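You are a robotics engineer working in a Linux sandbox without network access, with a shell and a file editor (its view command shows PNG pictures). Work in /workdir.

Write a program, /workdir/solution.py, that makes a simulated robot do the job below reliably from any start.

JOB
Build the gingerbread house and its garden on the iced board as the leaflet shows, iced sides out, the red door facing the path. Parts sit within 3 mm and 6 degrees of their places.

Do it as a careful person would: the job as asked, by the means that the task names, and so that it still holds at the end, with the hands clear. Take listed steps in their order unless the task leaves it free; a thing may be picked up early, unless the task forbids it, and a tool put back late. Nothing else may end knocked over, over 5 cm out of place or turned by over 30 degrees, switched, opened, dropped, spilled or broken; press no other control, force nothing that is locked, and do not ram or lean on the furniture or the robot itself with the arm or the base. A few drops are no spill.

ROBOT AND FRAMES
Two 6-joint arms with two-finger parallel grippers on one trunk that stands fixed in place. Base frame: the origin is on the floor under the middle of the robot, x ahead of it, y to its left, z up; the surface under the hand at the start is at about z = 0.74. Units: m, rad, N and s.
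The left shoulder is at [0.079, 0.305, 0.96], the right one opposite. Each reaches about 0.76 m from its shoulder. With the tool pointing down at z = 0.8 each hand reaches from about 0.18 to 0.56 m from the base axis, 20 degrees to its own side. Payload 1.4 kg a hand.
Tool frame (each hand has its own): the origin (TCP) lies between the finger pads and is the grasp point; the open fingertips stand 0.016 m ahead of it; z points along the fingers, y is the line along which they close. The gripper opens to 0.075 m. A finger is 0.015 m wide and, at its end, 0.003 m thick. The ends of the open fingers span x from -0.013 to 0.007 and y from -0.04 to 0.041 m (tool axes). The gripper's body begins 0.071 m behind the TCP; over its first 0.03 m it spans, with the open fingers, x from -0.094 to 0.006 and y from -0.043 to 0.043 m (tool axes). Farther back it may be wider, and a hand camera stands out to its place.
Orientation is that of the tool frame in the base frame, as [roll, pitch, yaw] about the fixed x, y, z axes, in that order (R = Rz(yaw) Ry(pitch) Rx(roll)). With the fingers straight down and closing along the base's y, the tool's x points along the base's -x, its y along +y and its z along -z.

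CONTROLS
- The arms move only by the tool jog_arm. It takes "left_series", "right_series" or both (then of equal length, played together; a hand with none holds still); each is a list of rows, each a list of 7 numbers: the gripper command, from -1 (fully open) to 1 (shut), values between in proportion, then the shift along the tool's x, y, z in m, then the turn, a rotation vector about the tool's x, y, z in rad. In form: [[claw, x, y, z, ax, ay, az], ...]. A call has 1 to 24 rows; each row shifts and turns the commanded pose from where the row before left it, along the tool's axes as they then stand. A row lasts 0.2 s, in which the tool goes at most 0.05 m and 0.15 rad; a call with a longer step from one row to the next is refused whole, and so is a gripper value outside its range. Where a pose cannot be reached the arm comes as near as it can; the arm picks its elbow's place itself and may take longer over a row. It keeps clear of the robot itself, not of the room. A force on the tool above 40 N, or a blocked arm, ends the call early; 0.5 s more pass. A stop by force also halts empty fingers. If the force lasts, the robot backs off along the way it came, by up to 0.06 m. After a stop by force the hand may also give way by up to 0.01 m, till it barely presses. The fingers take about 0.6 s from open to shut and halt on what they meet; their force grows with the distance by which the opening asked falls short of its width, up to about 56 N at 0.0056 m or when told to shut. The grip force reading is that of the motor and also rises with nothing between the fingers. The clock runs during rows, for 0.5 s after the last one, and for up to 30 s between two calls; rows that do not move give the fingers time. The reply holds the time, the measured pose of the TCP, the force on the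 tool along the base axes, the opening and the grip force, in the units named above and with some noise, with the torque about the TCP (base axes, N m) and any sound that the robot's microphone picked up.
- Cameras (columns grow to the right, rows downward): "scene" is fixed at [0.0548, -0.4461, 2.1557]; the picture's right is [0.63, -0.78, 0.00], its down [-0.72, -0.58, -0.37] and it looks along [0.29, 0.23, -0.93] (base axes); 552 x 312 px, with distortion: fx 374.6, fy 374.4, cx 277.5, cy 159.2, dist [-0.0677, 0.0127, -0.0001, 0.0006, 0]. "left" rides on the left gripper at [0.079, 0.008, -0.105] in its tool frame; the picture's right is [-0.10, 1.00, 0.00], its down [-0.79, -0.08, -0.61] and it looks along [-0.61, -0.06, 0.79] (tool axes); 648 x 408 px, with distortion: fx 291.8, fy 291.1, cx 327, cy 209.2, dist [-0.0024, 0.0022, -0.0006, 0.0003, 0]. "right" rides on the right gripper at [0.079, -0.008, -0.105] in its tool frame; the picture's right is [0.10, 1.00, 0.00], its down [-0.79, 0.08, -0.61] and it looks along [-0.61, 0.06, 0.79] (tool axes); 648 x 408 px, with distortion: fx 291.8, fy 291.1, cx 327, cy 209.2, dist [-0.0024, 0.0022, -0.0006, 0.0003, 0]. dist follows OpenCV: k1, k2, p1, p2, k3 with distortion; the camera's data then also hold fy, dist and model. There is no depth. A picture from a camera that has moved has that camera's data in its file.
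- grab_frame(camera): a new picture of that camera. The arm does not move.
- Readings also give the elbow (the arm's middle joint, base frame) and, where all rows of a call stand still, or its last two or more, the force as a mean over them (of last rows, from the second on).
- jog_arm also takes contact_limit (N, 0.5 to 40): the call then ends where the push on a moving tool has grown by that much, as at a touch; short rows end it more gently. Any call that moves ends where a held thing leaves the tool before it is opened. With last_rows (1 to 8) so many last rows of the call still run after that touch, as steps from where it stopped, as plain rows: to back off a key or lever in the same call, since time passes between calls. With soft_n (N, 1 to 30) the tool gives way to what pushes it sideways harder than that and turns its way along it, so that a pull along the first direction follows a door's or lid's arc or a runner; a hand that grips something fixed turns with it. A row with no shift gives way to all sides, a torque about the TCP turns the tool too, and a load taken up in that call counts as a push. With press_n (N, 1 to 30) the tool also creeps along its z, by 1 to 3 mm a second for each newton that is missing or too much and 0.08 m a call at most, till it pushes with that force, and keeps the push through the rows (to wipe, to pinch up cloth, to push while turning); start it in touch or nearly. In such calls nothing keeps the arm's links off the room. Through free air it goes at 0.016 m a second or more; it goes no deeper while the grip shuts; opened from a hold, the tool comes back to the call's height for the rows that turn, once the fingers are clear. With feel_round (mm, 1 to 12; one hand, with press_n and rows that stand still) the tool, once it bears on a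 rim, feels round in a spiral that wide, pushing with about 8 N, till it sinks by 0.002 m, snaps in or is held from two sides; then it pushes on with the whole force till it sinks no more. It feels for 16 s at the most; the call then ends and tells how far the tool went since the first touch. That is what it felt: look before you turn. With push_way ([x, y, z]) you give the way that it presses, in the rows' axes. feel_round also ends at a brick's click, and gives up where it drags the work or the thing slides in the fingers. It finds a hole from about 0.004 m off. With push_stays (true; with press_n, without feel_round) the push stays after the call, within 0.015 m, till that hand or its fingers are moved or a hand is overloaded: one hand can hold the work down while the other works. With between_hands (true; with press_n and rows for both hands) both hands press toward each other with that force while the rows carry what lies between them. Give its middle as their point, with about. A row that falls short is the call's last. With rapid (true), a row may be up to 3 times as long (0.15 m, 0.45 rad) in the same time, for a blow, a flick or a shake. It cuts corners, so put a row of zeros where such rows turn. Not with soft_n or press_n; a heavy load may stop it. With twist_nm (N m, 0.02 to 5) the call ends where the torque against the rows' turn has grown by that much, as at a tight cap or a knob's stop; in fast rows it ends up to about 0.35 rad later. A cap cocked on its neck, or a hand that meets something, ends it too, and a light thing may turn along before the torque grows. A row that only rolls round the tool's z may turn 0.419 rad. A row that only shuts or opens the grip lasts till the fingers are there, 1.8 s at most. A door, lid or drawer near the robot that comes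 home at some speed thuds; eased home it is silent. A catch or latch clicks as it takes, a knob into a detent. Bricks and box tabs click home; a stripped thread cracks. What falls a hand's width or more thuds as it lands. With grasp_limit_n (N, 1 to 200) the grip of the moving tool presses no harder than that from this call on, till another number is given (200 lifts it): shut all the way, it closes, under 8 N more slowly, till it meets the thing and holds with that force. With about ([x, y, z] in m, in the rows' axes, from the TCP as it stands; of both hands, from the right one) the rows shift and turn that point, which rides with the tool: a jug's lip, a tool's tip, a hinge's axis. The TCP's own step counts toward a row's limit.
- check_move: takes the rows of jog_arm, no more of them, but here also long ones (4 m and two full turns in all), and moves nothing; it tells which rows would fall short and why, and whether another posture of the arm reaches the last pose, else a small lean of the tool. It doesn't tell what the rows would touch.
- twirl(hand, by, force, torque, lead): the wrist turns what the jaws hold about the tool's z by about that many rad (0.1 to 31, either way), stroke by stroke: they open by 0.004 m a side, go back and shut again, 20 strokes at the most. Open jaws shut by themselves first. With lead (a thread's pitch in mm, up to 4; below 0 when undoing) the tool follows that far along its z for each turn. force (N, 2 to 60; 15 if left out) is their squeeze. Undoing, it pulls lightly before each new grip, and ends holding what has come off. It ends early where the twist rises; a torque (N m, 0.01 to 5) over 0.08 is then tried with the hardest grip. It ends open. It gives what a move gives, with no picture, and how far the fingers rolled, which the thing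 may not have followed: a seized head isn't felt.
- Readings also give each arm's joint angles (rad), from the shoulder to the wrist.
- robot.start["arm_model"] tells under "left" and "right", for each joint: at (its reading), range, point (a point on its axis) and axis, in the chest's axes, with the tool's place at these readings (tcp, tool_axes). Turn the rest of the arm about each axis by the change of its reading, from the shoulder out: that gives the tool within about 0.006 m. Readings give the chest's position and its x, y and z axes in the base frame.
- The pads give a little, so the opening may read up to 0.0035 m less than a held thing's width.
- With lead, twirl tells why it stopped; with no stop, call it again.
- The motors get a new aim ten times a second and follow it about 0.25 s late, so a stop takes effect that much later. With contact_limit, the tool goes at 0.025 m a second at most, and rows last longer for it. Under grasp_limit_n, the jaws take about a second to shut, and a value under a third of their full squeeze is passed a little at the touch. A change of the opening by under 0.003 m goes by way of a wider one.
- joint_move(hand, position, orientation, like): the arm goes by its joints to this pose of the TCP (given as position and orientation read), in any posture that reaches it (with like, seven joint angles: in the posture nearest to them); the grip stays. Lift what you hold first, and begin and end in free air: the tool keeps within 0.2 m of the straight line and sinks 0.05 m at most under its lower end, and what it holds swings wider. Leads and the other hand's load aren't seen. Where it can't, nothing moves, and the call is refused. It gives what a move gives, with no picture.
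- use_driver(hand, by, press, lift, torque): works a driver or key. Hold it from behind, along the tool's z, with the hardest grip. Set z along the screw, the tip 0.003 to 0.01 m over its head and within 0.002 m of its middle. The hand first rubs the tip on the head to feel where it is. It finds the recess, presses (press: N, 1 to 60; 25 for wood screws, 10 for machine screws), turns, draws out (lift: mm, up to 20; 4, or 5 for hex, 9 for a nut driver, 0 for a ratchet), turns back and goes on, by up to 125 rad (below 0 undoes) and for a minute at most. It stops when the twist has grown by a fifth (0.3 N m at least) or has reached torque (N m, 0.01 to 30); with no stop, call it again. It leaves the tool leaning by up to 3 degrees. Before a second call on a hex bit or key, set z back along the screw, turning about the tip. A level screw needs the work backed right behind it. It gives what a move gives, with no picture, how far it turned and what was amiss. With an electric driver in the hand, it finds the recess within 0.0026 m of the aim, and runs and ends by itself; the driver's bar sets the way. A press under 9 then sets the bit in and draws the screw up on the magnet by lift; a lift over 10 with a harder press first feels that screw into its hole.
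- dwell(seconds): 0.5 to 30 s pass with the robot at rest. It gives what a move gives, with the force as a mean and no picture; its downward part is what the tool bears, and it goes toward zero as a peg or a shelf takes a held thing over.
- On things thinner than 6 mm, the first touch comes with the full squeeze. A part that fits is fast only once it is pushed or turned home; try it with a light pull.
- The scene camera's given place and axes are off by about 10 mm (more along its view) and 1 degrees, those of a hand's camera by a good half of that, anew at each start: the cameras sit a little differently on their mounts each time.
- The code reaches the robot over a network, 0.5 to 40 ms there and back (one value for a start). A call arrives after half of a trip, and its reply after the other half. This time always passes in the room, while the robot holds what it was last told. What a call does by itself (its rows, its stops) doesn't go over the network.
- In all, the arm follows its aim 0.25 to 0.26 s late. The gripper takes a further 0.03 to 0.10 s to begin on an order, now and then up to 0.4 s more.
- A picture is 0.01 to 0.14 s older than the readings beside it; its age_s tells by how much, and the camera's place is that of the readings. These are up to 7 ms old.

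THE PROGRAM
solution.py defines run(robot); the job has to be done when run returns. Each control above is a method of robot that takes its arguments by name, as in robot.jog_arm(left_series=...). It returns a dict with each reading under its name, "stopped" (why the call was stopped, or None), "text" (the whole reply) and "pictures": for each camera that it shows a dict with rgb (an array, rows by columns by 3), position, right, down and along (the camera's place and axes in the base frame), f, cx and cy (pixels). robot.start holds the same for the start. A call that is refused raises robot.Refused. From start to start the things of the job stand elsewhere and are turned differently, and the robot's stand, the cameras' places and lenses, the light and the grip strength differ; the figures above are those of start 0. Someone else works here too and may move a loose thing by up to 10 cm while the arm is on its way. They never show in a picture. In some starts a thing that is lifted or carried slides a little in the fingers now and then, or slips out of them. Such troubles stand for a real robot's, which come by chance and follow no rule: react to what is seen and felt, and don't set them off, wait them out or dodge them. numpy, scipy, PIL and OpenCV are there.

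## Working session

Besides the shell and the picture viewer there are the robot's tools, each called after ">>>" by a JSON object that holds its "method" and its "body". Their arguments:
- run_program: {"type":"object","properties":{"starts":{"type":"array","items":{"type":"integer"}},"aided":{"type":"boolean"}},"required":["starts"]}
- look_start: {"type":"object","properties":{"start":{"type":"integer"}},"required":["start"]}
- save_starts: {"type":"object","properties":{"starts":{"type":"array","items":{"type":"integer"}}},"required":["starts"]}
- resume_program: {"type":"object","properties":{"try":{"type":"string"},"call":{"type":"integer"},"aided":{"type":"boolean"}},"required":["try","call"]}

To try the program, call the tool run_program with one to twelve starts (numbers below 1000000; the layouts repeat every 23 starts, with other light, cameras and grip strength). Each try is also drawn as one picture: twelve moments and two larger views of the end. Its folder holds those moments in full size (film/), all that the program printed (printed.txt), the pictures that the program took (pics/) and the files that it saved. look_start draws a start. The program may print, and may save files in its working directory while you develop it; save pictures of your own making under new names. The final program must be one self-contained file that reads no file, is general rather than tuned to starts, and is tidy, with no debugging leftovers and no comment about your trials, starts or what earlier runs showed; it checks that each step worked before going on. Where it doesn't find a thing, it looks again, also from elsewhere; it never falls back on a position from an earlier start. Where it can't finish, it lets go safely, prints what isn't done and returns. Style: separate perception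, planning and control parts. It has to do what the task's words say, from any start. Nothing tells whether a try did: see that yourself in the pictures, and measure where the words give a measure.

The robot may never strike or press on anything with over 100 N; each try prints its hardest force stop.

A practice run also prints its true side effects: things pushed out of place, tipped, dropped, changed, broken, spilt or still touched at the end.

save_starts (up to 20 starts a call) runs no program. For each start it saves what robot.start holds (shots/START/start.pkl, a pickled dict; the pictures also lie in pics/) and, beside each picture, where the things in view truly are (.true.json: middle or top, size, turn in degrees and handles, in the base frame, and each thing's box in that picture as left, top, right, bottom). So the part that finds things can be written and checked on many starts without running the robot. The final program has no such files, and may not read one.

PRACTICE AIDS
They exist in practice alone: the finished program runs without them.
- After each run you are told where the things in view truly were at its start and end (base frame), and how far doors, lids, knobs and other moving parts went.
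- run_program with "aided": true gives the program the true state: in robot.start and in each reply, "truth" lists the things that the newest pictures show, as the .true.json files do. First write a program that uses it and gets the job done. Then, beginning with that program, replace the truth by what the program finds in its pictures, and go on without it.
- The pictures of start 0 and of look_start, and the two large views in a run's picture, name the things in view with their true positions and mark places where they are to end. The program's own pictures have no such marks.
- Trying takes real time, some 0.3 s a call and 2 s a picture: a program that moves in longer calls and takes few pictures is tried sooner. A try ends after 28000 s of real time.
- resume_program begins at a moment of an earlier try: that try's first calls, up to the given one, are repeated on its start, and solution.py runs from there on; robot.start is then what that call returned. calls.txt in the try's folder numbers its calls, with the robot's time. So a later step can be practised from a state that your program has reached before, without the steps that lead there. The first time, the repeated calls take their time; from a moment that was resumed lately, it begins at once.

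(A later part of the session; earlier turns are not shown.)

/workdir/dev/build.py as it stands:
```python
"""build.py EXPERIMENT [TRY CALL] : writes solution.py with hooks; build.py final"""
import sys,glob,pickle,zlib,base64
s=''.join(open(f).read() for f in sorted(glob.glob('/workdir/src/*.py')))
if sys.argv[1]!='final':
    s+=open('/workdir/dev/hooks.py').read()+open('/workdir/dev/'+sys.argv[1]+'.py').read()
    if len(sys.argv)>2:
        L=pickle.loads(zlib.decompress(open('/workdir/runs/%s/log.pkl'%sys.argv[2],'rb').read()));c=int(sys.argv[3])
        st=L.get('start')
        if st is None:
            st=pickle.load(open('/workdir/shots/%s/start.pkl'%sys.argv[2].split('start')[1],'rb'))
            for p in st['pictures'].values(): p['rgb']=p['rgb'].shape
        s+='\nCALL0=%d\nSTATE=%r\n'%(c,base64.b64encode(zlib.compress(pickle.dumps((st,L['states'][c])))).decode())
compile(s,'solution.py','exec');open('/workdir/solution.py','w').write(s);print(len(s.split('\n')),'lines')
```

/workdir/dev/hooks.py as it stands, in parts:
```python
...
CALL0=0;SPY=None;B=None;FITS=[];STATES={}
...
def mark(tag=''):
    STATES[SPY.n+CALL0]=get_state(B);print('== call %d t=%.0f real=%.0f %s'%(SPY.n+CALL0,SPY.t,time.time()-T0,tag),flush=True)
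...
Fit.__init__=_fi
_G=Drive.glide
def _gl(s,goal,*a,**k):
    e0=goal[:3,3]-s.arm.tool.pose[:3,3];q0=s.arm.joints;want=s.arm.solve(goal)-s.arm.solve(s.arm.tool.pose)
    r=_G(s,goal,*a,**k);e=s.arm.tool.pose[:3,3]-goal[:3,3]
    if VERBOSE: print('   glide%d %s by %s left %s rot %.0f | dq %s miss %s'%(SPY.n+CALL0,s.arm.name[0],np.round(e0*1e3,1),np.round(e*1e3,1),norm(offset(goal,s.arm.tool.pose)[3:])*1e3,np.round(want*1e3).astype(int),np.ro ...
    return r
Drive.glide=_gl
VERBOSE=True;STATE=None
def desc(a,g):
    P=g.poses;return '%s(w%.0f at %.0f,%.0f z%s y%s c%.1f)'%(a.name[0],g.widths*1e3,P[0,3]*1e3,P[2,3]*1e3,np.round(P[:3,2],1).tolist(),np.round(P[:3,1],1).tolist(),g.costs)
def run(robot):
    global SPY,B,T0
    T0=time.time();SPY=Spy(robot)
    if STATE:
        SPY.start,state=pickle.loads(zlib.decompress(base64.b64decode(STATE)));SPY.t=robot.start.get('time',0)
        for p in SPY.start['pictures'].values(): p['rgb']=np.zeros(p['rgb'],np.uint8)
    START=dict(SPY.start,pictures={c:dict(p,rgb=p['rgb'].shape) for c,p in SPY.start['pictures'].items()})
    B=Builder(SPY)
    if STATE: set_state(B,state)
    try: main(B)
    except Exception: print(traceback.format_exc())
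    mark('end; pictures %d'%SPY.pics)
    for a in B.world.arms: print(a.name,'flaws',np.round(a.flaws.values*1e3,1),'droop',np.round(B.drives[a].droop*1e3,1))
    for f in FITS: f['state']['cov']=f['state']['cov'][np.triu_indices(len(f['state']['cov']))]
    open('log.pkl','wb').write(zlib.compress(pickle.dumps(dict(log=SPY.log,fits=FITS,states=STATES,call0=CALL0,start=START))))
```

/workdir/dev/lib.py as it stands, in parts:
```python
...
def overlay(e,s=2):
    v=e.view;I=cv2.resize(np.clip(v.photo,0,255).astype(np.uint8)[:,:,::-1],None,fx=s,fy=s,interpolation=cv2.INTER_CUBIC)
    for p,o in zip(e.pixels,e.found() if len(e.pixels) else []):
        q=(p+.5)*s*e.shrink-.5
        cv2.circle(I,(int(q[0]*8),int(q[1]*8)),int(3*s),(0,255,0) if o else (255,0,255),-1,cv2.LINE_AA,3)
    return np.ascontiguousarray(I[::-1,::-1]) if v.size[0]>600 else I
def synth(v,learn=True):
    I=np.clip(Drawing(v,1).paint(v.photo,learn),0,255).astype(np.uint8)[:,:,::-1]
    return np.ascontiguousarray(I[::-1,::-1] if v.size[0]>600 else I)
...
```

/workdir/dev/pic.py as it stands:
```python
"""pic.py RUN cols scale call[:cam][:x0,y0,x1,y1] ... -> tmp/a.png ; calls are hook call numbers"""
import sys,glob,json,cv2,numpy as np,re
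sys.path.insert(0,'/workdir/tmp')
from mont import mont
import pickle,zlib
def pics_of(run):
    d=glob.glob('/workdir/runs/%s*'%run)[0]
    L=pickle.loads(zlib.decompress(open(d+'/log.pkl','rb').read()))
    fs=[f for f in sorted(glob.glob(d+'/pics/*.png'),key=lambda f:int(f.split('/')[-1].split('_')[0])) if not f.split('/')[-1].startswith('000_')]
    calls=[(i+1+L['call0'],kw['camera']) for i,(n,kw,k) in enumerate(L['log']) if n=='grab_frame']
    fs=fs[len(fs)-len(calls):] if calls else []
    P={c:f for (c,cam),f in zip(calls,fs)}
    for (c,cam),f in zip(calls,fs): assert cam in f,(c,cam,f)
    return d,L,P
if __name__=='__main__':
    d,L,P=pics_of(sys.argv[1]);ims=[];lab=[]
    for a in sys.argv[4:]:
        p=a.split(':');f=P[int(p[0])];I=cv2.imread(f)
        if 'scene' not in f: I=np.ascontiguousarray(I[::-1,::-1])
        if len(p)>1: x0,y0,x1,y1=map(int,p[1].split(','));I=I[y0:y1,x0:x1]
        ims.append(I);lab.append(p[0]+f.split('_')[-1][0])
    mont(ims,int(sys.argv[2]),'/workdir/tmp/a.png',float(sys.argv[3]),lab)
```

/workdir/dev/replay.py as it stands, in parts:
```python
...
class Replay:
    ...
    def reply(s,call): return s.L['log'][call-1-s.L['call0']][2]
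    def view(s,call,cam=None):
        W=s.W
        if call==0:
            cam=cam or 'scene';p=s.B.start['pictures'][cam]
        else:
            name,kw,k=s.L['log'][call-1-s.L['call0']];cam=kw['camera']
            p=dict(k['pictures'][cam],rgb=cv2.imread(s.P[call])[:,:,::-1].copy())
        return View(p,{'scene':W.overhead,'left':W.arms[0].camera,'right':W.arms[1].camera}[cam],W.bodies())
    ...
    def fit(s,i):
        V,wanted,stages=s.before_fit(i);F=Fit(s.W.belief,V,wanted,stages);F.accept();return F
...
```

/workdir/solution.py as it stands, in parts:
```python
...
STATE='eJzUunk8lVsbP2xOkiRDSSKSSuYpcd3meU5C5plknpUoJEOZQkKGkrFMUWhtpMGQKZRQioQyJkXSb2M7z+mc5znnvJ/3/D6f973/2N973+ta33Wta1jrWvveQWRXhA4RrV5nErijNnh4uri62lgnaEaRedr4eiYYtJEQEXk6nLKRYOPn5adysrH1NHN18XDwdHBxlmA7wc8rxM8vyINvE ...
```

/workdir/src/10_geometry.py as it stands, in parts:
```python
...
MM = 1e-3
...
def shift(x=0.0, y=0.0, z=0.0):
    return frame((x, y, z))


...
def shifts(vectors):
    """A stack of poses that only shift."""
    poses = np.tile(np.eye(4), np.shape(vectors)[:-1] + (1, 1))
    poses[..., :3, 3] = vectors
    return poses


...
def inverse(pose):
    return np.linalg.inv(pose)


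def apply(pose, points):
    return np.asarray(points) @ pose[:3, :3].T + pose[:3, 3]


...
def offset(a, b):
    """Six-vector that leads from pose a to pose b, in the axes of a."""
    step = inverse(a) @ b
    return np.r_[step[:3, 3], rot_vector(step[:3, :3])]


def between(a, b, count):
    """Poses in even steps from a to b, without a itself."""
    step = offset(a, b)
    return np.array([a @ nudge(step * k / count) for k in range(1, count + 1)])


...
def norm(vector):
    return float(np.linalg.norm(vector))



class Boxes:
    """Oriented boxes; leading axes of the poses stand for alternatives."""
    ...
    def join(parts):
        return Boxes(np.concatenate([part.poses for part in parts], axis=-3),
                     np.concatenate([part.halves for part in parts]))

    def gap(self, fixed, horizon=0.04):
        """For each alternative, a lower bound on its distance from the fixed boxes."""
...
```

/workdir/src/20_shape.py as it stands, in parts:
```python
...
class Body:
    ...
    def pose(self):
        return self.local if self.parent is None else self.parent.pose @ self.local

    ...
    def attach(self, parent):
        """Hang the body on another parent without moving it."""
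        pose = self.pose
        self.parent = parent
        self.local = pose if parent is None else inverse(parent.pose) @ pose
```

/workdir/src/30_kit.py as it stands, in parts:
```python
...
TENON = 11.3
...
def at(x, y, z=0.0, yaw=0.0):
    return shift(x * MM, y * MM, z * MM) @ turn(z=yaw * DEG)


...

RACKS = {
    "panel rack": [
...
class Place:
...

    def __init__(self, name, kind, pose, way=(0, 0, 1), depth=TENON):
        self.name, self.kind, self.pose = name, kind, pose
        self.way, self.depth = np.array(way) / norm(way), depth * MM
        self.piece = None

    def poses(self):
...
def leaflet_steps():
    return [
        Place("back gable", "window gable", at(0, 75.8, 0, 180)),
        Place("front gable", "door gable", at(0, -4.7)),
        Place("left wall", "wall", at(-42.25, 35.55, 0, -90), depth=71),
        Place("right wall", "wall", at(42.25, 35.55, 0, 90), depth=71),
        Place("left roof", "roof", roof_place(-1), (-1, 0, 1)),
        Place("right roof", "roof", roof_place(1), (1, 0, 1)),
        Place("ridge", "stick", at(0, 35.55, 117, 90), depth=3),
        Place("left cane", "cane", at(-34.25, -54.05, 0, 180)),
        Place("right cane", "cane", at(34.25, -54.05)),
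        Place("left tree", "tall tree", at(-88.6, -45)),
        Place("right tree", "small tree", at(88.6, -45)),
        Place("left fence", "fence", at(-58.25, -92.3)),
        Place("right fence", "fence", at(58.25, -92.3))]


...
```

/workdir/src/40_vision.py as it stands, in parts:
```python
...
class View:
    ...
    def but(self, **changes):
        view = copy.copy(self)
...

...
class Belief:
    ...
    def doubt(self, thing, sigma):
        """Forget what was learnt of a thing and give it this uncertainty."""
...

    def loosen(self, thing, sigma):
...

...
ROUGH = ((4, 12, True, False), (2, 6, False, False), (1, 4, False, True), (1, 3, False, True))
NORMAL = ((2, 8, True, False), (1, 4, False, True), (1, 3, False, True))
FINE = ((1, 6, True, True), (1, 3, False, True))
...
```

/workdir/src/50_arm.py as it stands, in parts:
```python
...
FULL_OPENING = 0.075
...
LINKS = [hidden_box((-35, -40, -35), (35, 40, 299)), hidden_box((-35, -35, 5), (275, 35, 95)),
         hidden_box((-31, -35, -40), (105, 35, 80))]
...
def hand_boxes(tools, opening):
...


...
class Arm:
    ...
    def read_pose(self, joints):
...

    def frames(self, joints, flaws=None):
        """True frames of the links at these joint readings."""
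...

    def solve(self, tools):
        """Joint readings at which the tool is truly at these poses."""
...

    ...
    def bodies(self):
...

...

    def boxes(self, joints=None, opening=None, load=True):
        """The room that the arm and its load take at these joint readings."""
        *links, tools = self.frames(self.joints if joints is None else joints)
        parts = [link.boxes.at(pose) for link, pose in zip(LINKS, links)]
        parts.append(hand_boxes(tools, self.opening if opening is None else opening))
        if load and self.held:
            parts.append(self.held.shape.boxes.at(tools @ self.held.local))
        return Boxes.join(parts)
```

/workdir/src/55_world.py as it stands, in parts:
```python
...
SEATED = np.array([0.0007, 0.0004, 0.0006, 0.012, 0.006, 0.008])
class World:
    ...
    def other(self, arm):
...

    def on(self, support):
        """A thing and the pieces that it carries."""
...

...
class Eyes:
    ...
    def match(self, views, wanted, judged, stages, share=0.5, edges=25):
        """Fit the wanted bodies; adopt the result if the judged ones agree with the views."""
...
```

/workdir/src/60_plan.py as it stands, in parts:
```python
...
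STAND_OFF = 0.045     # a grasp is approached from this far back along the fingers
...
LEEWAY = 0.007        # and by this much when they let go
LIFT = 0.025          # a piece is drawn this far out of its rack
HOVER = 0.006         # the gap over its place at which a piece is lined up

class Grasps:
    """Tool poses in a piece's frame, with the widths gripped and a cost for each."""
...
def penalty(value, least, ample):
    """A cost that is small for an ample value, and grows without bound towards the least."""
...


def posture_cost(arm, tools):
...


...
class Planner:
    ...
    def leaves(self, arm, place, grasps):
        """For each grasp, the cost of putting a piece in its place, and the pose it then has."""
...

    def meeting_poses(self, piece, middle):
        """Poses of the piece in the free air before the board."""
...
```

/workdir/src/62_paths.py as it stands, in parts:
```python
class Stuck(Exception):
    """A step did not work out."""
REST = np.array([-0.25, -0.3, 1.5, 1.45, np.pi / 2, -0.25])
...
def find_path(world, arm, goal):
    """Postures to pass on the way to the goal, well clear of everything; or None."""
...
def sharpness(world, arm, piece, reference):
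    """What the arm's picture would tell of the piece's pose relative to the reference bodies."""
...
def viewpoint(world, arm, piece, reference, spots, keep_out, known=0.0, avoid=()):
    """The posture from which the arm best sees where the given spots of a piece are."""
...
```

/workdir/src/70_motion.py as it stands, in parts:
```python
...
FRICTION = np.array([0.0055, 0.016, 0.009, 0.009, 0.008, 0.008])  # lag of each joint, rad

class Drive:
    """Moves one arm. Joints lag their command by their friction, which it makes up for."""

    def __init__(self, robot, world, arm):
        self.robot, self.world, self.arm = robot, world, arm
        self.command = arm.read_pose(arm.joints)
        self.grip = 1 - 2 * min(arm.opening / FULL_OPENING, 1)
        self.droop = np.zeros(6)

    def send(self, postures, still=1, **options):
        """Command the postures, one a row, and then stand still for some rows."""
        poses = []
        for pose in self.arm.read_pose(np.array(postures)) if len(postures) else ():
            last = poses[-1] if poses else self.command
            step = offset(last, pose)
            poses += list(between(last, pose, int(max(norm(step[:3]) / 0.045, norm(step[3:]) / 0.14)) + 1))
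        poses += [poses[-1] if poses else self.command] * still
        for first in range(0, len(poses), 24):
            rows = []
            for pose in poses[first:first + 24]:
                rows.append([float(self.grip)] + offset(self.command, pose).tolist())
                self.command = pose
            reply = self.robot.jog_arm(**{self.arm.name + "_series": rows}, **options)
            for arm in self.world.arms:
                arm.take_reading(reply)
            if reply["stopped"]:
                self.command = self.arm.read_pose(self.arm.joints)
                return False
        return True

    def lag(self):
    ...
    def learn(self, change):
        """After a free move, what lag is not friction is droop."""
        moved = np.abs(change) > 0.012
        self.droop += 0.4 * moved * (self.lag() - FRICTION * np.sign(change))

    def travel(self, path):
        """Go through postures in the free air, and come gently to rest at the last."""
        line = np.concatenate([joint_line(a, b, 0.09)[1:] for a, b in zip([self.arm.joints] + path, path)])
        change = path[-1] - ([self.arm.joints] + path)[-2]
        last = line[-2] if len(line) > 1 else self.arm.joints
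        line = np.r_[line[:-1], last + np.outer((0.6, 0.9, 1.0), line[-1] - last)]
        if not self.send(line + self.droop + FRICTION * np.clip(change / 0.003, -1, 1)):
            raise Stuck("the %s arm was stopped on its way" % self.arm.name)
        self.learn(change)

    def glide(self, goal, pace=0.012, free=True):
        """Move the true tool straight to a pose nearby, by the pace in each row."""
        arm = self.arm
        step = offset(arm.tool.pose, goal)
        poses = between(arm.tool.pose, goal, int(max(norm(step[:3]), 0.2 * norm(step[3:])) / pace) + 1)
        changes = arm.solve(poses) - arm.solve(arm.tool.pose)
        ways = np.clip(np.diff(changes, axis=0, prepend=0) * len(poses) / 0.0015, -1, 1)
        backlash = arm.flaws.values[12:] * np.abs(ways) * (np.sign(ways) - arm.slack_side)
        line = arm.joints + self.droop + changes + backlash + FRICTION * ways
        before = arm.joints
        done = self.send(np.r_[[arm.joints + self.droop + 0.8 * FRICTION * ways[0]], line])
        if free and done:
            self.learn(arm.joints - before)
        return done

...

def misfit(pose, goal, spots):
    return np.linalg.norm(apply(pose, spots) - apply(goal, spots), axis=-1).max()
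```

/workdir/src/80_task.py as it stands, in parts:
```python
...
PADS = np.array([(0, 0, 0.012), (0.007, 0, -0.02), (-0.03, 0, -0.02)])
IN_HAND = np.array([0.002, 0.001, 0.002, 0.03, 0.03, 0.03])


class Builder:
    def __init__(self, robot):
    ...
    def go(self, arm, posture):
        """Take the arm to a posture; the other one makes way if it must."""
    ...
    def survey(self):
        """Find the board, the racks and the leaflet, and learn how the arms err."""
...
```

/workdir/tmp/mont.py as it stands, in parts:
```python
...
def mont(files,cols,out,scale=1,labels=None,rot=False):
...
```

```bash
cd /workdir && cat tmp/thin.txt | tail -19; python3 - <<'E'
s=open('src/70_motion.py').read()
a=s.index('    def glide(self');b=s.index('def misfit')
s=s[:a]+'''    def glide(self, *goals, pace=0.012, free=True):
        """Move the true tool straight through poses nearby, by the pace in each row."""
        arm, poses, ways = self.arm, [self.arm.tool.pose], []
        for goal in goals:
            step = offset(poses[-1], goal)
            count = int(max(norm(step[:3]), 0.2 * norm(step[3:])) / pace) + 1
            poses += list(between(poses[-1], goal, count))
            ways += [count] * count
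        changes = arm.solve(np.array(poses))
        ways = np.clip(np.diff(changes, axis=0) * np.array(ways)[:, None] / 0.0015, -1, 1)
        backlash = arm.flaws.values[12:] * np.abs(ways) * (np.sign(ways) - arm.slack_side)
        line = arm.joints + self.droop + changes[1:] - changes[0] + backlash + FRICTION * ways
        before = arm.joints
        self.send(np.r_[[arm.joints + self.droop + 0.8 * FRICTION * ways[0]], line])
        if free and len(goals) == 1:
            self.learn(arm.joints - before)

    def settle(self, goal, spots, tolerance, tries=4):
        """Glide until the given spots, fixed to the tool, are where the goal puts them."""
        for _ in range(tries):
            if misfit(self.arm.tool.pose, goal, spots) < tolerance:
                break
            self.glide(goal)

    def jaws(self, width):
        self.grip = float(np.clip(1 - 2 * width / FULL_OPENING, -1, 1))
        self.send([])

    def prepare(self, width):
        """The jaws step by whole millimetres from where they stand, so they start from shut."""
        self.jaws(0.0)
        self.jaws(width)

    def pinch(self, width):
        """Biscuits shatter under the full squeeze: ask for just a little less than the width."""
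        first = int(round(width / MM - 0.6))
        for aim in range(first, first - 4, -1) if first >= 10 else [first // 2 * 2]:
            self.jaws((aim + 0.4) * MM)
            if self.arm.squeeze > HOLDING + 1:
                return True
        return self.arm.squeeze > HOLDING


'''+s[b:]
s=s.replace('''                self.command = self.arm.read_pose(self.arm.joints)
                return False
        return True
''','''                self.command = self.arm.read_pose(self.arm.joints)
                raise Stuck("the %s arm was stopped: %s" % (self.arm.name, reply["stopped"]))
''')
s=s.replace('''        if not self.send(line + self.droop + FRICTION * np.clip(change / 0.003, -1, 1)):
            raise Stuck("the %s arm was stopped on its way" % self.arm.name)
''','''        self.send(line + self.droop + FRICTION * np.clip(change / 0.003, -1, 1))
''')
s=s.replace("rad\n\n\nclass Drive","rad\nHOLDING = 2.0  # the least squeeze at which the fingers count as holding something\n\n\nclass Drive")
open('src/70_motion.py','w').write(s)

s=open('src/30_kit.py').read()
s=s.replace('''    def __init__(self, name, kind, pose, way=(0, 0, 1), depth=TENON):
        self.name, self.kind, self.pose = name, kind, pose
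        self.way, self.depth = np.array(way) / norm(way), depth * MM
        self.piece = None
''','''    def __init__(self, name, kind, pose, way=(0, 0, 1), depth=TENON, mouth=None):
        self.name, self.kind, self.pose = name, kind, pose
        self.way = np.array(way) / norm(way)
        self.depth = depth * MM  # this far back along its way, the piece is clear of all
        self.mouth = (mouth or depth) * MM  # and from here on it is guided
        self.piece = None
''').replace("depth=71)","depth=71, mouth=33)")
s=s.replace('''RACKS = {''','''JOINTS = {kind: np.array(spots) * MM for kind, spots in {  # where a piece meets the others
    "door gable": [(-25, 0, -TENON), (25, 0, -TENON)], "window gable": [(-25, 0, -TENON), (25, 0, -TENON)],
    "wall": [(-40, 0, 15), (40, 0, 15)], "roof": [(-40, 0, 57), (40, 0, 57)],
    "stick": [(-50, 0, 0), (50, 0, 0)], "cane": [(0, 0, -12)], "fence": [(-18, 0, -TENON), (18, 0, -TENON)],
    "tall tree": [(-8, 0, -TENON), (8, 0, -TENON)], "small tree": [(-8, 0, -TENON), (8, 0, -TENON)]}.items()}

RACKS = {''')
open('src/30_kit.py','w').write(s)

s=open('src/60_plan.py').read()
s+='''
    def meeting(self, giver, grasp):
        """Postures of giver and taker for passing the held piece on to this grasp, best first."""
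        piece, taker = giver.held, self.world.other(giver)
        poses = np.concatenate([self.meeting_poses(piece, middle) for middle in MEETING_POINTS])
        giving, taking = poses @ inverse(piece.local), poses @ grasp.poses
        back = shift(z=-STAND_OFF)
        stops = [(giver, giving), (giver, giving @ back), (taker, taking), (taker, taking @ back)]
        costs = sum(posture_cost(arm, tools) for arm, tools in stops)
        costs += 0.1 * sum(np.abs(arm.solve(tools) - REST).sum(axis=1) for arm, tools in stops[::2])
        obstacles, choices = self.world.obstacles(), []
        for index in np.argsort(costs)[:40]:
            if np.isfinite(costs[index]):
                gives, takes = giver.solve(giving[index]), taker.solve(taking[index])
                room = min(arm.boxes(arm.solve(tools[index])).gap(obstacles) for arm, tools in stops)
                apart = min(giver.link_boxes(gives).gap(taker.boxes(takes)),
                            taker.link_boxes(takes).gap(giver.boxes(gives)))
                choices.append((costs[index] + penalty(min(room, apart), 0.015, 0.03), index))
        return [giver.solve(giving[index]) for cost, index in sorted(choices) if np.isfinite(cost)]
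'''
s=s.replace("HOVER = 0.006 ","MEETING_POINTS = [(0.36, 0, 0.93), (0.3, 0, 0.96), (0.4, 0, 1.0), (0.35, 0.1, 0.97), (0.35, -0.1, 0.97)]\nHOVER = 0.006 ")
s=s.replace('''        """Postures of giver and taker for passing the held piece on to this grasp, best first."""''','''        """The giver's postures for passing its piece on to this grasp, best first."""''')
open('src/60_plan.py','w').write(s)

s=open('src/50_arm.py').read()
s=s.replace('''    def boxes(self, joints=None, opening=None, load=True):
        """The room that the arm and its load take at these joint readings."""
        *links, tools = self.frames(self.joints if joints is None else joints)
        parts = [link.boxes.at(pose) for link, pose in zip(LINKS, links)]
        parts.append(hand_boxes(tools, self.opening if opening is None else opening))
''','''    def link_boxes(self, joints):
        return Boxes.join([link.boxes.at(pose) for link, pose in zip(LINKS, self.frames(joints))])

    def boxes(self, joints=None, opening=None, load=True):
        """The room that the arm and its load take at these joint readings."""
        joints = self.joints if joints is None else joints
        tools = self.frames(joints)[-1]
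        parts = [self.link_boxes(joints), hand_boxes(tools, self.opening if opening is None else opening)]
''')
open('src/50_arm.py','w').write(s)

s=open('src/80_task.py').read()
s=s.replace('''IN_HAND = np.array([0.002, 0.001, 0.002, 0.03, 0.03, 0.03])
''','''IN_HAND = np.array([0.002, 0.001, 0.002, 0.03, 0.03, 0.03])
CREEP = np.array([0.0006, 0.0002, 0.0006, 0.006, 0.02, 0.006])
NUDGED = np.array([0.002, 0.002, 0, 0, 0, 0.01])
''')
s+='''
    # Looking

    def look_at_support(self, arm, support, stages):
        members = self.world.on(support)
        if support is not self.world.board:
            self.world.belief.loosen(support, NUDGED)
        if not self.eyes.match([self.eyes.view(arm)], members, members, stages):
            raise Stuck("the %s is not where it was" % support.name)

    def look_at_held(self, piece, arms, others, stages):
        """Measure a held piece along with other bodies, allowing for a slip."""
        views = [self.eyes.view(arm) for arm in arms]
        self.world.belief.loosen(piece, CREEP)
        if not self.eyes.match(views, [piece] + others, [piece], stages, 0.6):
            self.world.belief.loosen(piece, 4 * IN_HAND)
            if not self.eyes.match(views, [piece] + others, [piece], ROUGH):
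                raise Stuck("the %s is not in the fingers as it was" % piece.name)

    # Taking and passing

    def close_in(self, arm, piece, grasp, look):
        """From the stand-off, bring the open fingers round a piece and grip it."""
        drive = self.drives[arm]
        look(NORMAL)
        drive.settle(piece.pose @ grasp.poses @ shift(z=-STAND_OFF), PADS, 0.002, 2)
        drive.glide(piece.pose @ grasp.poses @ shift(z=-0.003))
        look(FINE)
        drive.settle(piece.pose @ grasp.poses, PADS, 0.0012)
        if not drive.pinch(grasp.widths):
            drive.jaws(grasp.openings)
            drive.glide(arm.tool.pose @ shift(z=-STAND_OFF))
            raise Stuck("the %s hand missed the %s" % (arm.name, piece.name))
        piece.attach(arm.tool)
        arm.held, arm.width = piece, grasp.widths
        self.world.belief.doubt(piece, IN_HAND)

    def let_go(self, arm):
        drive = self.drives[arm]
        drive.jaws(arm.width + LEEWAY)
        arm.held = None
        drive.glide(arm.tool.pose @ shift(z=-STAND_OFF), free=False)

    def take(self, arm, piece, grasp):
        drive, support = self.drives[arm], piece.parent
        drive.prepare(grasp.openings)
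        self.go(arm, arm.solve(piece.pose @ grasp.poses @ shift(z=-STAND_OFF)))
        self.close_in(arm, piece, grasp, lambda stages: self.look_at_support(arm, support, stages))
        drive.glide(shift(z=LIFT) @ arm.tool.pose, pace=0.006, free=False)
        self.look_at_held(piece, [arm], [], NORMAL)

    def hand_over(self, giver, grasp):
        piece, taker = giver.held, self.world.other(giver)
        postures = self.planner.meeting(giver, grasp)
        if not postures:
            raise Stuck("the hands cannot meet")
        self.go(giver, postures[0])
        self.drives[taker].prepare(grasp.openings)
        self.go(taker, taker.solve(piece.pose @ grasp.poses @ shift(z=-STAND_OFF - 0.01)))
        self.close_in(taker, piece, grasp, lambda stages: self.look_at_held(
            piece, [taker, giver], taker.fingers + giver.fingers, stages))
        self.let_go(giver)
        self.look_at_held(piece, [taker, giver], [], NORMAL)

    # Putting in place

    def watch(self, arm, piece, tools):
        """Post the free hand where its camera sees the piece, out of the way of these tool poses."""
        world, watcher = self.world, self.world.other(arm)
        built = world.on(world.board)
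        keep_out = Boxes.join([arm.boxes(arm.solve(tool)) for tool in tools])
        if watcher.opening < 0.06:
            self.drives[watcher].jaws(FULL_OPENING)
        for posture in viewpoint(world, watcher, piece, built, JOINTS[piece.name], keep_out,
                                 sharpness(world, arm, piece, built))[:4]:
            path = find_path(world, watcher, posture)
            if path is not None:
                self.drives[watcher].travel(path)
                return [arm, watcher]
        return [arm]

    def insert(self, arm, place, seat):
        world, drive, piece = self.world, self.drives[arm], arm.held
        joints = JOINTS[piece.name]

        def tool_at(height):
            return world.board.pose @ shifts(place.way * height) @ seat @ inverse(piece.local)

        def misses():
            return apply(inverse(world.board.pose) @ piece.pose, joints) - apply(seat, joints)

        def height():
            return (misses() @ place.way).mean()

        def look(stages=FINE):
            self.look_at_held(piece, cameras, world.on(world.board), stages)

        self.go(arm, arm.solve(tool_at(place.depth + 0.016)))
        cameras = self.watch(arm, piece, [arm.tool.pose, tool_at(0), tool_at(0) @ shift(z=-STAND_OFF)])
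        look(NORMAL)
        drive.glide(tool_at(height()), tool_at(place.mouth + HOVER + 0.002), pace=0.006)
        look()
        for peck in range(40):
            self.note("hover", misses())
            level = height()
            aim = max(min(level, place.mouth + 0.004) - 0.011, -0.003)
            drive.glide(tool_at(level), tool_at(aim), pace=0.004, free=False)
            self.note("peck", misses())
            if height() < 0.002 or height() > aim + 0.0045 and peck % 2:
                look()
                self.note("seen", misses())
            if height() < 0.002:
                break
            if height() > aim + 0.0045:
                drive.glide(shifts(world.board.pose[:3, :3] @ place.way * 0.004) @ arm.tool.pose,
                            tool_at(height() + HOVER), pace=0.007)
        else:
            raise Stuck("the %s does not go in" % place.name)
        piece.attach(world.board)
        self.let_go(arm)
        piece.local = seat.copy()
        world.belief.doubt(piece, 2 * SEATED)
        if not self.eyes.match([self.eyes.view(camera) for camera in cameras], world.on(world.board), [piece], FINE):
            raise Stuck("the %s did not stay in its place" % place.name)
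        self.note("placed", misses())
        place.piece = piece

    def note(self, word, misses):
        pass

    def advance(self, place):
        """Do the next thing that brings a piece nearer to this place."""
        world, planner = self.world, self.planner
        holder = next((arm for arm in world.arms if arm.held), None)
        if holder is None:
            placed = [other.piece for other in world.places]
            route = min((planner.route(piece, place, [(arm, planner.takes(arm, piece)) for arm in world.arms])
                         for piece in world.pieces if piece.name == place.kind and piece not in placed),
                        key=lambda route: route.cost)
        else:
            hold = Grasps([inverse(holder.held.local)], [holder.width], [0.0])
            route = planner.route(holder.held, place, [(holder, hold)])
        if not np.isfinite(route.cost):
            raise Stuck("no way to bring the %s to its place" % place.name)
        self.route = route
        if holder is None:
            self.take(route.holds[0][0], route.piece, route.holds[0][1])
        elif len(route.holds) > 1:
            self.hand_over(holder, route.holds[1][1])
        else:
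            self.insert(holder, place, planner.leaves(holder, place, hold)[1][0])
'''
open('src/80_task.py','w').write(s)

s=open('dev/hooks.py').read()
a=s.index('_G=Drive.glide');b=s.index('VERBOSE=True')
s=s[:a]+'''_G=Drive.glide
def _gl(s,*goals,**k):
    goal=goals[-1];e0=goal[:3,3]-s.arm.tool.pose[:3,3];q0=s.arm.joints;want=s.arm.solve(goal)-s.arm.solve(s.arm.tool.pose)
    r=_G(s,*goals,**k);e=s.arm.tool.pose[:3,3]-goal[:3,3]
    if VERBOSE>1: print('   glide%d %s by %s left %s rot %.0f | dq %s miss %s'%(SPY.n+CALL0,s.arm.name[0],np.round(e0*1e3,1),np.round(e*1e3,1),norm(offset(goal,s.arm.tool.pose)[3:])*1e3,np.round(want*1e3).astype(int),np.round((s.arm.joints-q0-want)*1e3).astype(int)))
    return r
Drive.glide=_gl
def _note(s,word,m):
    arm=next((a for a in s.world.arms if a.held),None)
    print('   %d %s %s'%(SPY.n+CALL0,word,' '.join('(%.1f %.1f %.1f)'%tuple(x*1e3) for x in m)),'' if arm is None or word!='peck' else 'F %s sq %.1f'%(SPY.log[-1][2][arm.name+'_force'],arm.squeeze))
Builder.note=_note
_P=Drive.pinch
def _pi(s,w):
    r=_P(s,w);print('   %d pinch %s %.1f -> %.1f mm %.1f N'%(SPY.n+CALL0,s.arm.name,w*1e3,s.arm.opening*1e3,s.arm.squeeze));return r
Drive.pinch=_pi
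def _wrap(name):
    f=getattr(Builder,name)
    def g(s,*a):
        print(' > %s: cost %.1f %s'%(name,s.route.cost,[desc(*h) for h in s.route.holds]));r=f(s,*a)
        for arm in s.world.arms:
            if arm.held: print('   held off plan by',np.round(offset(a[-1].poses,inverse(arm.held.local))*1e3,1))
        return r
    setattr(Builder,name,g)
for _n in ('take','hand_over','insert'): _wrap(_n)
'''+s[b:]
s=s.replace("VERBOSE=True;","VERBOSE=1;")
open('dev/hooks.py','w').write(s)
E
cat > dev/x1.py <<'E'
def main(B):
    W=B.world
    if not STATE: B.survey();mark('surveyed')
    for pl in W.places[:UPTO]:
        n=0
        while pl.piece is None and n<6: B.advance(pl);mark(pl.name);n+=1
UPTO=2
E
python3 dev/build.py x1 008_start2 10
```

```text
 3 [0.555 0.   ]  inf:      7.3:lr    2.5:l     8.8:lr    1.3:r     6.9:lr   12.2:rl   12.6:rlr  10.5:rlr  10.7:rlr   9.9:rlr   1.3:r     1.2:r    16s
 4 [ 0.505 -0.15 ] 12.0:rlr   inf:      2.5:r    11.7:lr    1.4:r     7.6:lr    2.2:r     0.9:r     0.9:r     2.8:l     0.3:r     1.7:r     0.5:r    4s
 5 [0.505 0.   ] 10.3:lrl   0.6:l     2.9:l     2.6:l     5.7:lr    8.2:lr    7.0:r    12.4:rlr   2.4:r     0.7:r     0.4:r     0.6:r     0.5:r    14s
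 6 [0.505 0.   ]  inf:      inf:      1.4:l     2.6:l     6.2:lr    7.7:lr    3.7:r    12.4:rlr   0.8:r     0.7:r     0.5:r     0.6:r     0.5:r    6s
 7 [0.555 0.05 ]  inf:      9.7:lrl   1.4:l    11.1:lr    1.3:l     6.6:lr    7.6:l    12.5:rlr  10.2:rlr   0.3:l     0.8:r     0.5:l     0.9:l    14s
 8 [0.505 0.   ]  5.5:lr    1.0:l     1.1:l     2.6:l     6.5:lr    7.3:lr    3.7:r    12.4:rlr   2.2:r     0.7:r     0.4:r     0.6:l     0.7:r    7s
 9 [0.505 0.   ]  inf:      inf:      1.2:l     2.6:l     inf:      inf:      3.7:r    12.5:rlr  10.3:rlr   0.9:r     0.5:r     0.6:l     1.0:r    6s
10 [ 0.505 -0.05 ]  inf:      inf:      2.6:l     6.8:lr    9.5:lr    inf:      3.5:r    12.4:rlr   0.9:r     0.6:r     0.3:r     0.6:l     0.6:r    7s
11 [0.505 0.05 ]  5.9:lr    9.7:lrl   1.0:l     1.5:l     1.0:l     6.7:lr    4.9:r    12.5:rlr  10.2:rlr   1.7:r     0.7:r     0.6:l     0.7:r    10s
12 [ 0.505 -0.05 ]  5.7:lr    0.6:l     1.8:r    11.2:lr    1.2:r     7.1:lr    6.8:r    12.5:rlr  10.6:rlr   1.4:r     1.3:r     0.7:r     0.6:r    8s
13 [ 0.505 -0.05 ]  6.2:lr    0.5:l     6.6:lr   11.4:lr    5.6:lr    7.2:lr    3.5:r    12.5:rlr   1.0:r     0.6:r     0.3:r     0.9:r     0.6:r    8s
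14 [ 0.505 -0.05 ]  5.2:lr    2.8:l     1.5:r     7.2:lr    0.6:r     7.1:lr    3.5:r    12.4:rlr   0.8:r     0.6:l     0.3:r     0.5:l     0.6:r    8s
15 [ 0.505 -0.05 ]  5.4:lr    0.8:l     2.5:r    11.2:lr    1.1:r     7.2:lr    3.4:r    12.5:rlr   1.2:r     0.6:r     0.4:r     0.9:r     0.6:r    8s
16 [ 0.555 -0.15 ]  inf:      1.2:r     1.3:r     6.8:lr    0.6:r     7.2:lr    3.5:r     1.6:r    10.2:rlr   0.9:r     0.5:r     0.7:r     0.6:r    3s
17 [ 0.555 -0.1  ]  inf:      1.3:l     7.5:lr   12.1:lr    5.6:lr    9.3:lr    6.8:r    12.5:rlr   1.4:r     0.7:r     0.4:r     0.6:r     0.5:r    6s
18 [ 0.505 -0.05 ] 12.0:lrl   0.4:l     6.6:lr   11.8:lr    5.6:lr    8.3:lr    3.5:r    12.4:rlr   0.8:r     0.6:r     0.4:r     0.6:r     0.5:r    9s
19 [ 0.555 -0.05 ]  inf:      5.9:l     2.7:r     7.5:lr    0.6:r     7.1:lr   10.9:rl   12.5:rlr   1.6:r     1.1:r     0.4:r     0.9:r     0.6:r    10s
20 [ 0.505 -0.1  ] 10.6:rlr   inf:      3.3:l    11.4:rl    2.8:r     7.3:lr    2.5:r     1.0:r     1.0:r     0.6:r     0.3:r     0.6:r     0.6:r    6s
21 [ 0.505 -0.05 ]  2.0:l     1.2:r     1.5:r     6.7:lr    0.6:r     7.1:lr    3.4:r    12.4:rlr   0.7:r     0.6:r     0.5:r     0.6:r     0.5:r    6s
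2105 lines
```

>>> {"method": "resume_program", "body": {"try": "008_start2", "call": 10, "aided": true}}

```text
start 2: the program ran to its end; ended at 56 s after 15 calls; force stops 0; side effects: gb back is still touched; picture: runs/030_start2/film.png
truly, at the start (base frame, m): gingerbread door gable middle [0.514, 0.335, 0.806], turned -79.0 degrees; gingerbread window gable middle [0.542, 0.195, 0.806], turned -79.0 degrees; gingerbread side wall middle [0.408, 0.313, 0.775], turned -79.0 degrees; gingerbread side wall middle [0.436, 0.174, 0.775], turned -79.0 degrees; gingerbread roof panel middle [0.461, 0.324, 0.79], turned -79.0 degrees; gingerbread roof panel middle [0.489, 0.185, 0.79], turned -79.0 degrees; peppermint stick middle [0.53, -0.442, 0.771], turned -8.0 degrees; tall gingerbread tree middle [0.49, -0.358, 0.791], turned -98.0 degrees; small gingerbread tree middle [0.481, -0.432, 0.781], turned -98.0 degrees; gingerbread fence middle [0.437, -0.349, 0.769], turned -98.0 degrees; gingerbread fence middle [0.427, -0.427, 0.769], turned -98.0 degrees; candy cane middle [0.418, -0.491, 0.784], turned -98.0 degrees; candy cane middle [0.47, -0.508, 0.784], turned -98.0 degrees; wall panel rack middle [0.475, 0.254, 0.749], turned -79.0 degrees; garden piece rack middle [0.478, -0.435, 0.755], turned -98.0 degrees
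truly, at the end (base frame, m): gingerbread door gable middle [0.514, 0.335, 0.806], turned -78.0 degrees; gingerbread window gable middle [0.543, 0.195, 0.821], turned -79.0 degrees; gingerbread side wall middle [0.408, 0.313, 0.775], turned -79.0 degrees; gingerbread side wall middle [0.437, 0.174, 0.775], turned -79.0 degrees; gingerbread roof panel middle [0.461, 0.324, 0.79], turned -79.0 degrees; gingerbread roof panel middle [0.49, 0.185, 0.79], turned -79.0 degrees; peppermint stick middle [0.53, -0.442, 0.771], turned -8.0 degrees; tall gingerbread tree middle [0.49, -0.358, 0.791], turned -98.0 degrees; small gingerbread tree middle [0.481, -0.432, 0.781], turned -98.0 degrees; gingerbread fence middle [0.437, -0.349, 0.769], turned -98.0 degrees; gingerbread fence middle [0.427, -0.427, 0.769], turned -98.0 degrees; candy cane middle [0.418, -0.491, 0.784], turned -98.0 degrees; candy cane middle [0.47, -0.508, 0.784], turned -98.0 degrees; wall panel rack middle [0.476, 0.254, 0.749], turned -78.0 degrees; iced house board middle [0.505, -0.1, 0.753], turned -90.0 degrees; garden piece rack middle [0.478, -0.435, 0.755], turned -98.0 degrees
 > take: cost 9.8 ['l(w7 at 56,38 z[0.0, 0.0, -1.0] y[-0.0, -1.0, -0.0] c1.9)', 'r(w7 at -28,48 z[0.7, 0.0, -0.7] y[-0.0, -1.0, -0.0] c2.8)']
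   fit0 N 15l: panel rack 209/0.05, door gable 13/0.31, window gable 199/0.68, roof 175/0.69, wall 59/0.98, wall 250/0.89 | left camera 1.1/8, left hand 3.0/16, panel rack 1.9/3
   fit1 F 18l: panel rack 270/0.43, window gable 212/0.55, roof 169/0.76, wall 28/1.00, wall 297/0.91 | left hand 0.7/2, panel rack 1.5/1
   23 pinch left 6.7 -> 7.2 mm 6.4 N
   fit2 N 25l: window gable 75/0.28 | window gable 0.6/14
   fit3 R 25l: window gable 79/0.33 | window gable 3.2/43
Traceback (most recent call last):
  File "solution.py", line 2089, in run
    try: main(B)
         ~~~~^^^
  File "solution.py", line 2100, in main
    while pl.piece is None and n<6: B.advance(pl);mark(pl.name);n+=1
                                    ~~~~~~~~~^^^^
  File "solution.py", line 1998, in advance
    self.take(route.holds[0][0], route.piece, route.holds[0][1])
    ~~~~~~~~~^^^^^^^^^^^^^^^^^^^^^^^^^^^^^^^^^^^^^^^^^^^^^^^^^^^
  File "solution.py", line 2071, in g
    print(' > %s: cost %.1f %s'%(name,s.route.cost,[desc(*h) for h in s.route.holds]));r=f(s,*a)
                                                                                         ~^^^^^^
  File "solution.py", line 1901, in take
    self.look_at_held(piece, [arm], [], NORMAL)
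    ~~~~~~~~~~~~~~~~~^^^^^^^^^^^^^^^^^^^^^^^^^^
  File "solution.py", line 1869, in look_at_held
    raise Stuck("the %s is not in the fingers as it was" % piece.name)
<run_path>.Stuck: the window gable is not in the fingers as it was

== call 25 t=56 real=41 end; pictures 3
left flaws [ -0.5  -2.2  -0.7   9.1 -10.1   3.3  -0.7   8.   -2.8 -13.    9.2  72.3   3.2  -1.    0.8   0.4   0.1   0. ] droop [-1.4 11.  -1.9 -2.6 -4.3 -3.1]
right flaws [  0.5   4.1  -3.3  -4.  -20.    5.8   1.4   1.9   8.7 -21.9  46.6  40.6   2.8  -0.    0.    0.1   1.   -0.1] droop [ 0.2  2.5 -3.4  2.8  1.9 -1.3]
```

```bash
cd /workdir && cat > dev/fit.py <<'E'
"""fit.py RUN fitindex... : photo, model, overlay for each view"""
exec(open('/workdir/dev/replay.py').read())
R=Replay(sys.argv[1]);ims=[]
for i in sys.argv[2:]:
    F=R.fit(int(i))
    for e in F.edges:
        v=e.view.but(bodies=R.W.bodies());o=overlay(e,1)
        ims+=[o,synth(v)]
mont(ims,2,'tmp/a.png')
E
python3 dev/fit.py 030 0 1 2
```

```text
(no output)
```

View /workdir/tmp/a.png

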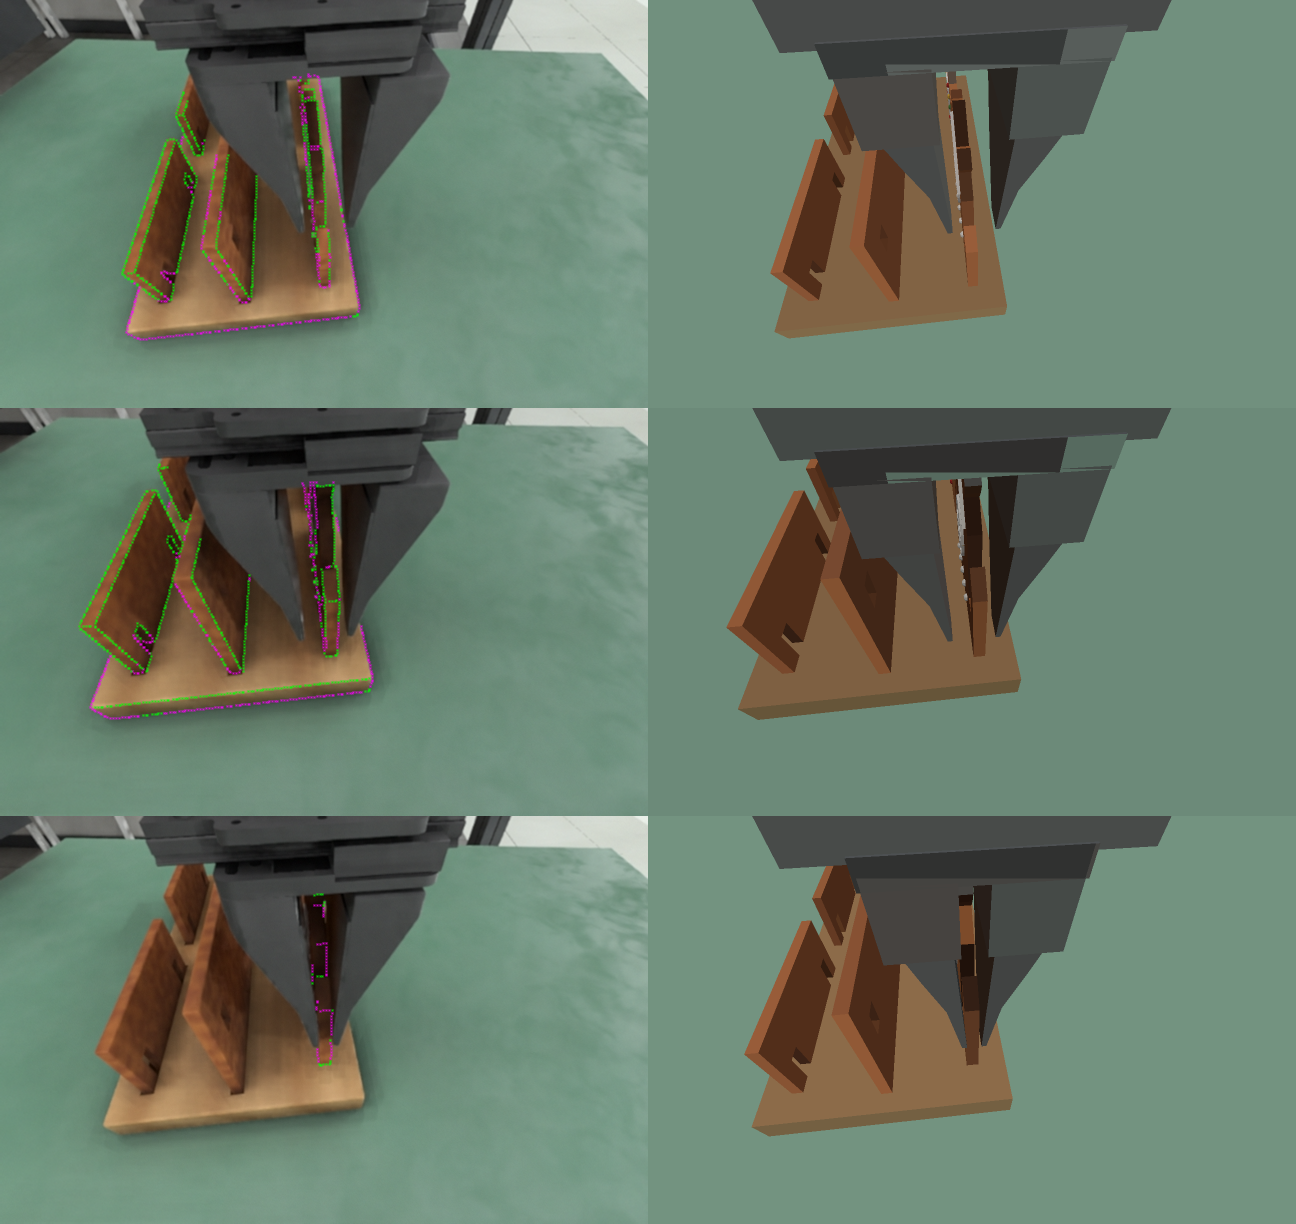

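```bash
cd /workdir && python3 - <<'E'
s=open('src/80_task.py').read()
s=s.replace('''        drive.glide(shift(z=LIFT) @ arm.tool.pose, pace=0.006, free=False)
        self.look_at_held(piece, [arm], [], NORMAL)
''','''        lifted = shift(z=LIFT) @ arm.tool.pose
        drive.glide(lifted, pace=0.006, free=False)
        drive.settle(lifted, PADS, 0.006, 2)
''')
a=s.index("        self.go(giver, postures[0])");b=s.index("    # Putting in place")
s=s[:a]+'''        self.go(giver, postures[0])
        fingers = taker.fingers + giver.fingers
        self.look_at_held(piece, self.watch(giver, piece, [giver.tool.pose], giver.fingers)[1:], fingers, NORMAL)

        def look(stages):
            if not self.eyes.match([self.eyes.view(taker), self.eyes.view(giver)],
                                   [piece] + fingers, [piece] + fingers, stages):
                raise Stuck("the hands do not see each other")

        self.drives[taker].prepare(grasp.openings)
        self.go(taker, taker.solve(piece.pose @ grasp.poses @ shift(z=-STAND_OFF - 0.01)))
        self.close_in(taker, piece, grasp, look)
        self.let_go(giver)

'''+s[b:]
s=s.replace('''    def watch(self, arm, piece, tools):''','''    def watch(self, arm, piece, tools, built):''').replace('''        built = world.on(world.board)
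        keep_out''','''        keep_out''').replace('''tool_at(0) @ shift(z=-STAND_OFF)])''','''tool_at(0) @ shift(z=-STAND_OFF)],
                             world.on(world.board))''')
open('src/80_task.py','w').write(s)
s=open('src/70_motion.py').read()
s=s.replace("self.droop += 0.4 *","self.droop += 0.25 *")
open('src/70_motion.py','w').write(s)
E
python3 dev/build.py x1 008_start2 10
```

```text
2112 lines
```

>>> {"method": "resume_program", "body": {"try": "008_start2", "call": 10, "aided": true}}

```text
start 2: the program ran to its end; ended at 58 s after 16 calls; force stops 0; side effects: gb back is still touched; picture: runs/031_start2/film.png
truly, at the start (base frame, m): gingerbread door gable middle [0.514, 0.335, 0.806], turned -79.0 degrees; gingerbread window gable middle [0.542, 0.195, 0.806], turned -79.0 degrees; gingerbread side wall middle [0.408, 0.313, 0.775], turned -79.0 degrees; gingerbread side wall middle [0.436, 0.174, 0.775], turned -79.0 degrees; gingerbread roof panel middle [0.461, 0.324, 0.79], turned -79.0 degrees; gingerbread roof panel middle [0.489, 0.185, 0.79], turned -79.0 degrees; peppermint stick middle [0.53, -0.442, 0.771], turned -8.0 degrees; tall gingerbread tree middle [0.49, -0.358, 0.791], turned -98.0 degrees; small gingerbread tree middle [0.481, -0.432, 0.781], turned -98.0 degrees; gingerbread fence middle [0.437, -0.349, 0.769], turned -98.0 degrees; gingerbread fence middle [0.427, -0.427, 0.769], turned -98.0 degrees; candy cane middle [0.418, -0.491, 0.784], turned -98.0 degrees; candy cane middle [0.47, -0.508, 0.784], turned -98.0 degrees; wall panel rack middle [0.475, 0.254, 0.749], turned -79.0 degrees; garden piece rack middle [0.478, -0.435, 0.755], turned -98.0 degrees
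truly, at the end (base frame, m): gingerbread door gable middle [0.514, 0.335, 0.806], turned -78.0 degrees; gingerbread window gable middle [0.54, 0.196, 0.823], turned -79.0 degrees; gingerbread side wall middle [0.408, 0.313, 0.775], turned -78.0 degrees; gingerbread side wall middle [0.437, 0.174, 0.775], turned -78.0 degrees; gingerbread roof panel middle [0.461, 0.324, 0.79], turned -78.0 degrees; gingerbread roof panel middle [0.49, 0.185, 0.79], turned -78.0 degrees; peppermint stick middle [0.53, -0.442, 0.771], turned -8.0 degrees; tall gingerbread tree middle [0.49, -0.358, 0.791], turned -98.0 degrees; small gingerbread tree middle [0.481, -0.432, 0.781], turned -98.0 degrees; gingerbread fence middle [0.437, -0.349, 0.769], turned -98.0 degrees; gingerbread fence middle [0.427, -0.427, 0.769], turned -98.0 degrees; candy cane middle [0.418, -0.491, 0.784], turned -98.0 degrees; candy cane middle [0.47, -0.508, 0.784], turned -98.0 degrees; wall panel rack middle [0.476, 0.254, 0.749], turned -78.0 degrees; iced house board middle [0.505, -0.1, 0.753], turned -90.0 degrees; garden piece rack middle [0.478, -0.435, 0.755], turned -98.0 degrees
 > take: cost 9.8 ['l(w7 at 56,38 z[0.0, 0.0, -1.0] y[-0.0, -1.0, -0.0] c1.9)', 'r(w7 at -28,48 z[0.7, 0.0, -0.7] y[-0.0, -1.0, -0.0] c2.8)']
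   fit0 N 15l: panel rack 212/0.04, door gable 21/0.33, window gable 201/0.78, roof 168/0.68, wall 54/0.98, wall 248/0.88 | left camera 1.2/9, left hand 2.9/17, panel rack 1.9/2
   fit1 F 18l: panel rack 273/0.42, window gable 202/0.49, roof 182/0.76, wall 31/1.00, wall 292/0.91 | panel rack 1.5/0
   23 pinch left 6.7 -> 7.3 mm 7.5 N
   held off plan by [-0.6  0.4 -4.2  1.2 -0.5 -1.9]
== call 26 t=58 real=44 back gable
 > hand_over: cost 8.1 ['l(w7 at 55,42 z[-0.0, 0.0, -1.0] y[0.0, -1.0, -0.0] c0.0)', 'r(w7 at -28,48 z[0.7, 0.0, -0.7] y[-0.0, -1.0, -0.0] c2.7)']
Traceback (most recent call last):
  File "solution.py", line 2096, in run
    try: main(B)
         ~~~~^^^
  File "solution.py", line 2107, in main
    while pl.piece is None and n<6: B.advance(pl);mark(pl.name);n+=1
                                    ~~~~~~~~~^^^^
  File "solution.py", line 2007, in advance
    self.hand_over(holder, route.holds[1][1])
    ~~~~~~~~~~~~~~^^^^^^^^^^^^^^^^^^^^^^^^^^^
  File "solution.py", line 2078, in g
    print(' > %s: cost %.1f %s'%(name,s.route.cost,[desc(*h) for h in s.route.holds]));r=f(s,*a)
                                                                                         ~^^^^^^
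  File "solution.py", line 1908, in hand_over
    raise Stuck("the hands cannot meet")
<run_path>.Stuck: the hands cannot meet

== call 26 t=58 real=44 end; pictures 2
left flaws [ -0.4  -2.2  -0.7   9.3 -10.3   3.3  -0.7   9.1  -3.7 -12.6   8.5  72.1   3.2  -0.9   0.3   0.8  -0.1   0. ] droop [-2.1  8.1 -2.2 -1.7 -0.2 -3.1]
right flaws [  0.6   4.1  -3.3  -4.  -20.    5.7   1.4   2.    8.6 -21.9  46.6  40.6   2.8  -0.    0.    0.1   1.   -0.1] droop [ 0.2  2.5 -3.4  2.8  1.9 -1.3]
```

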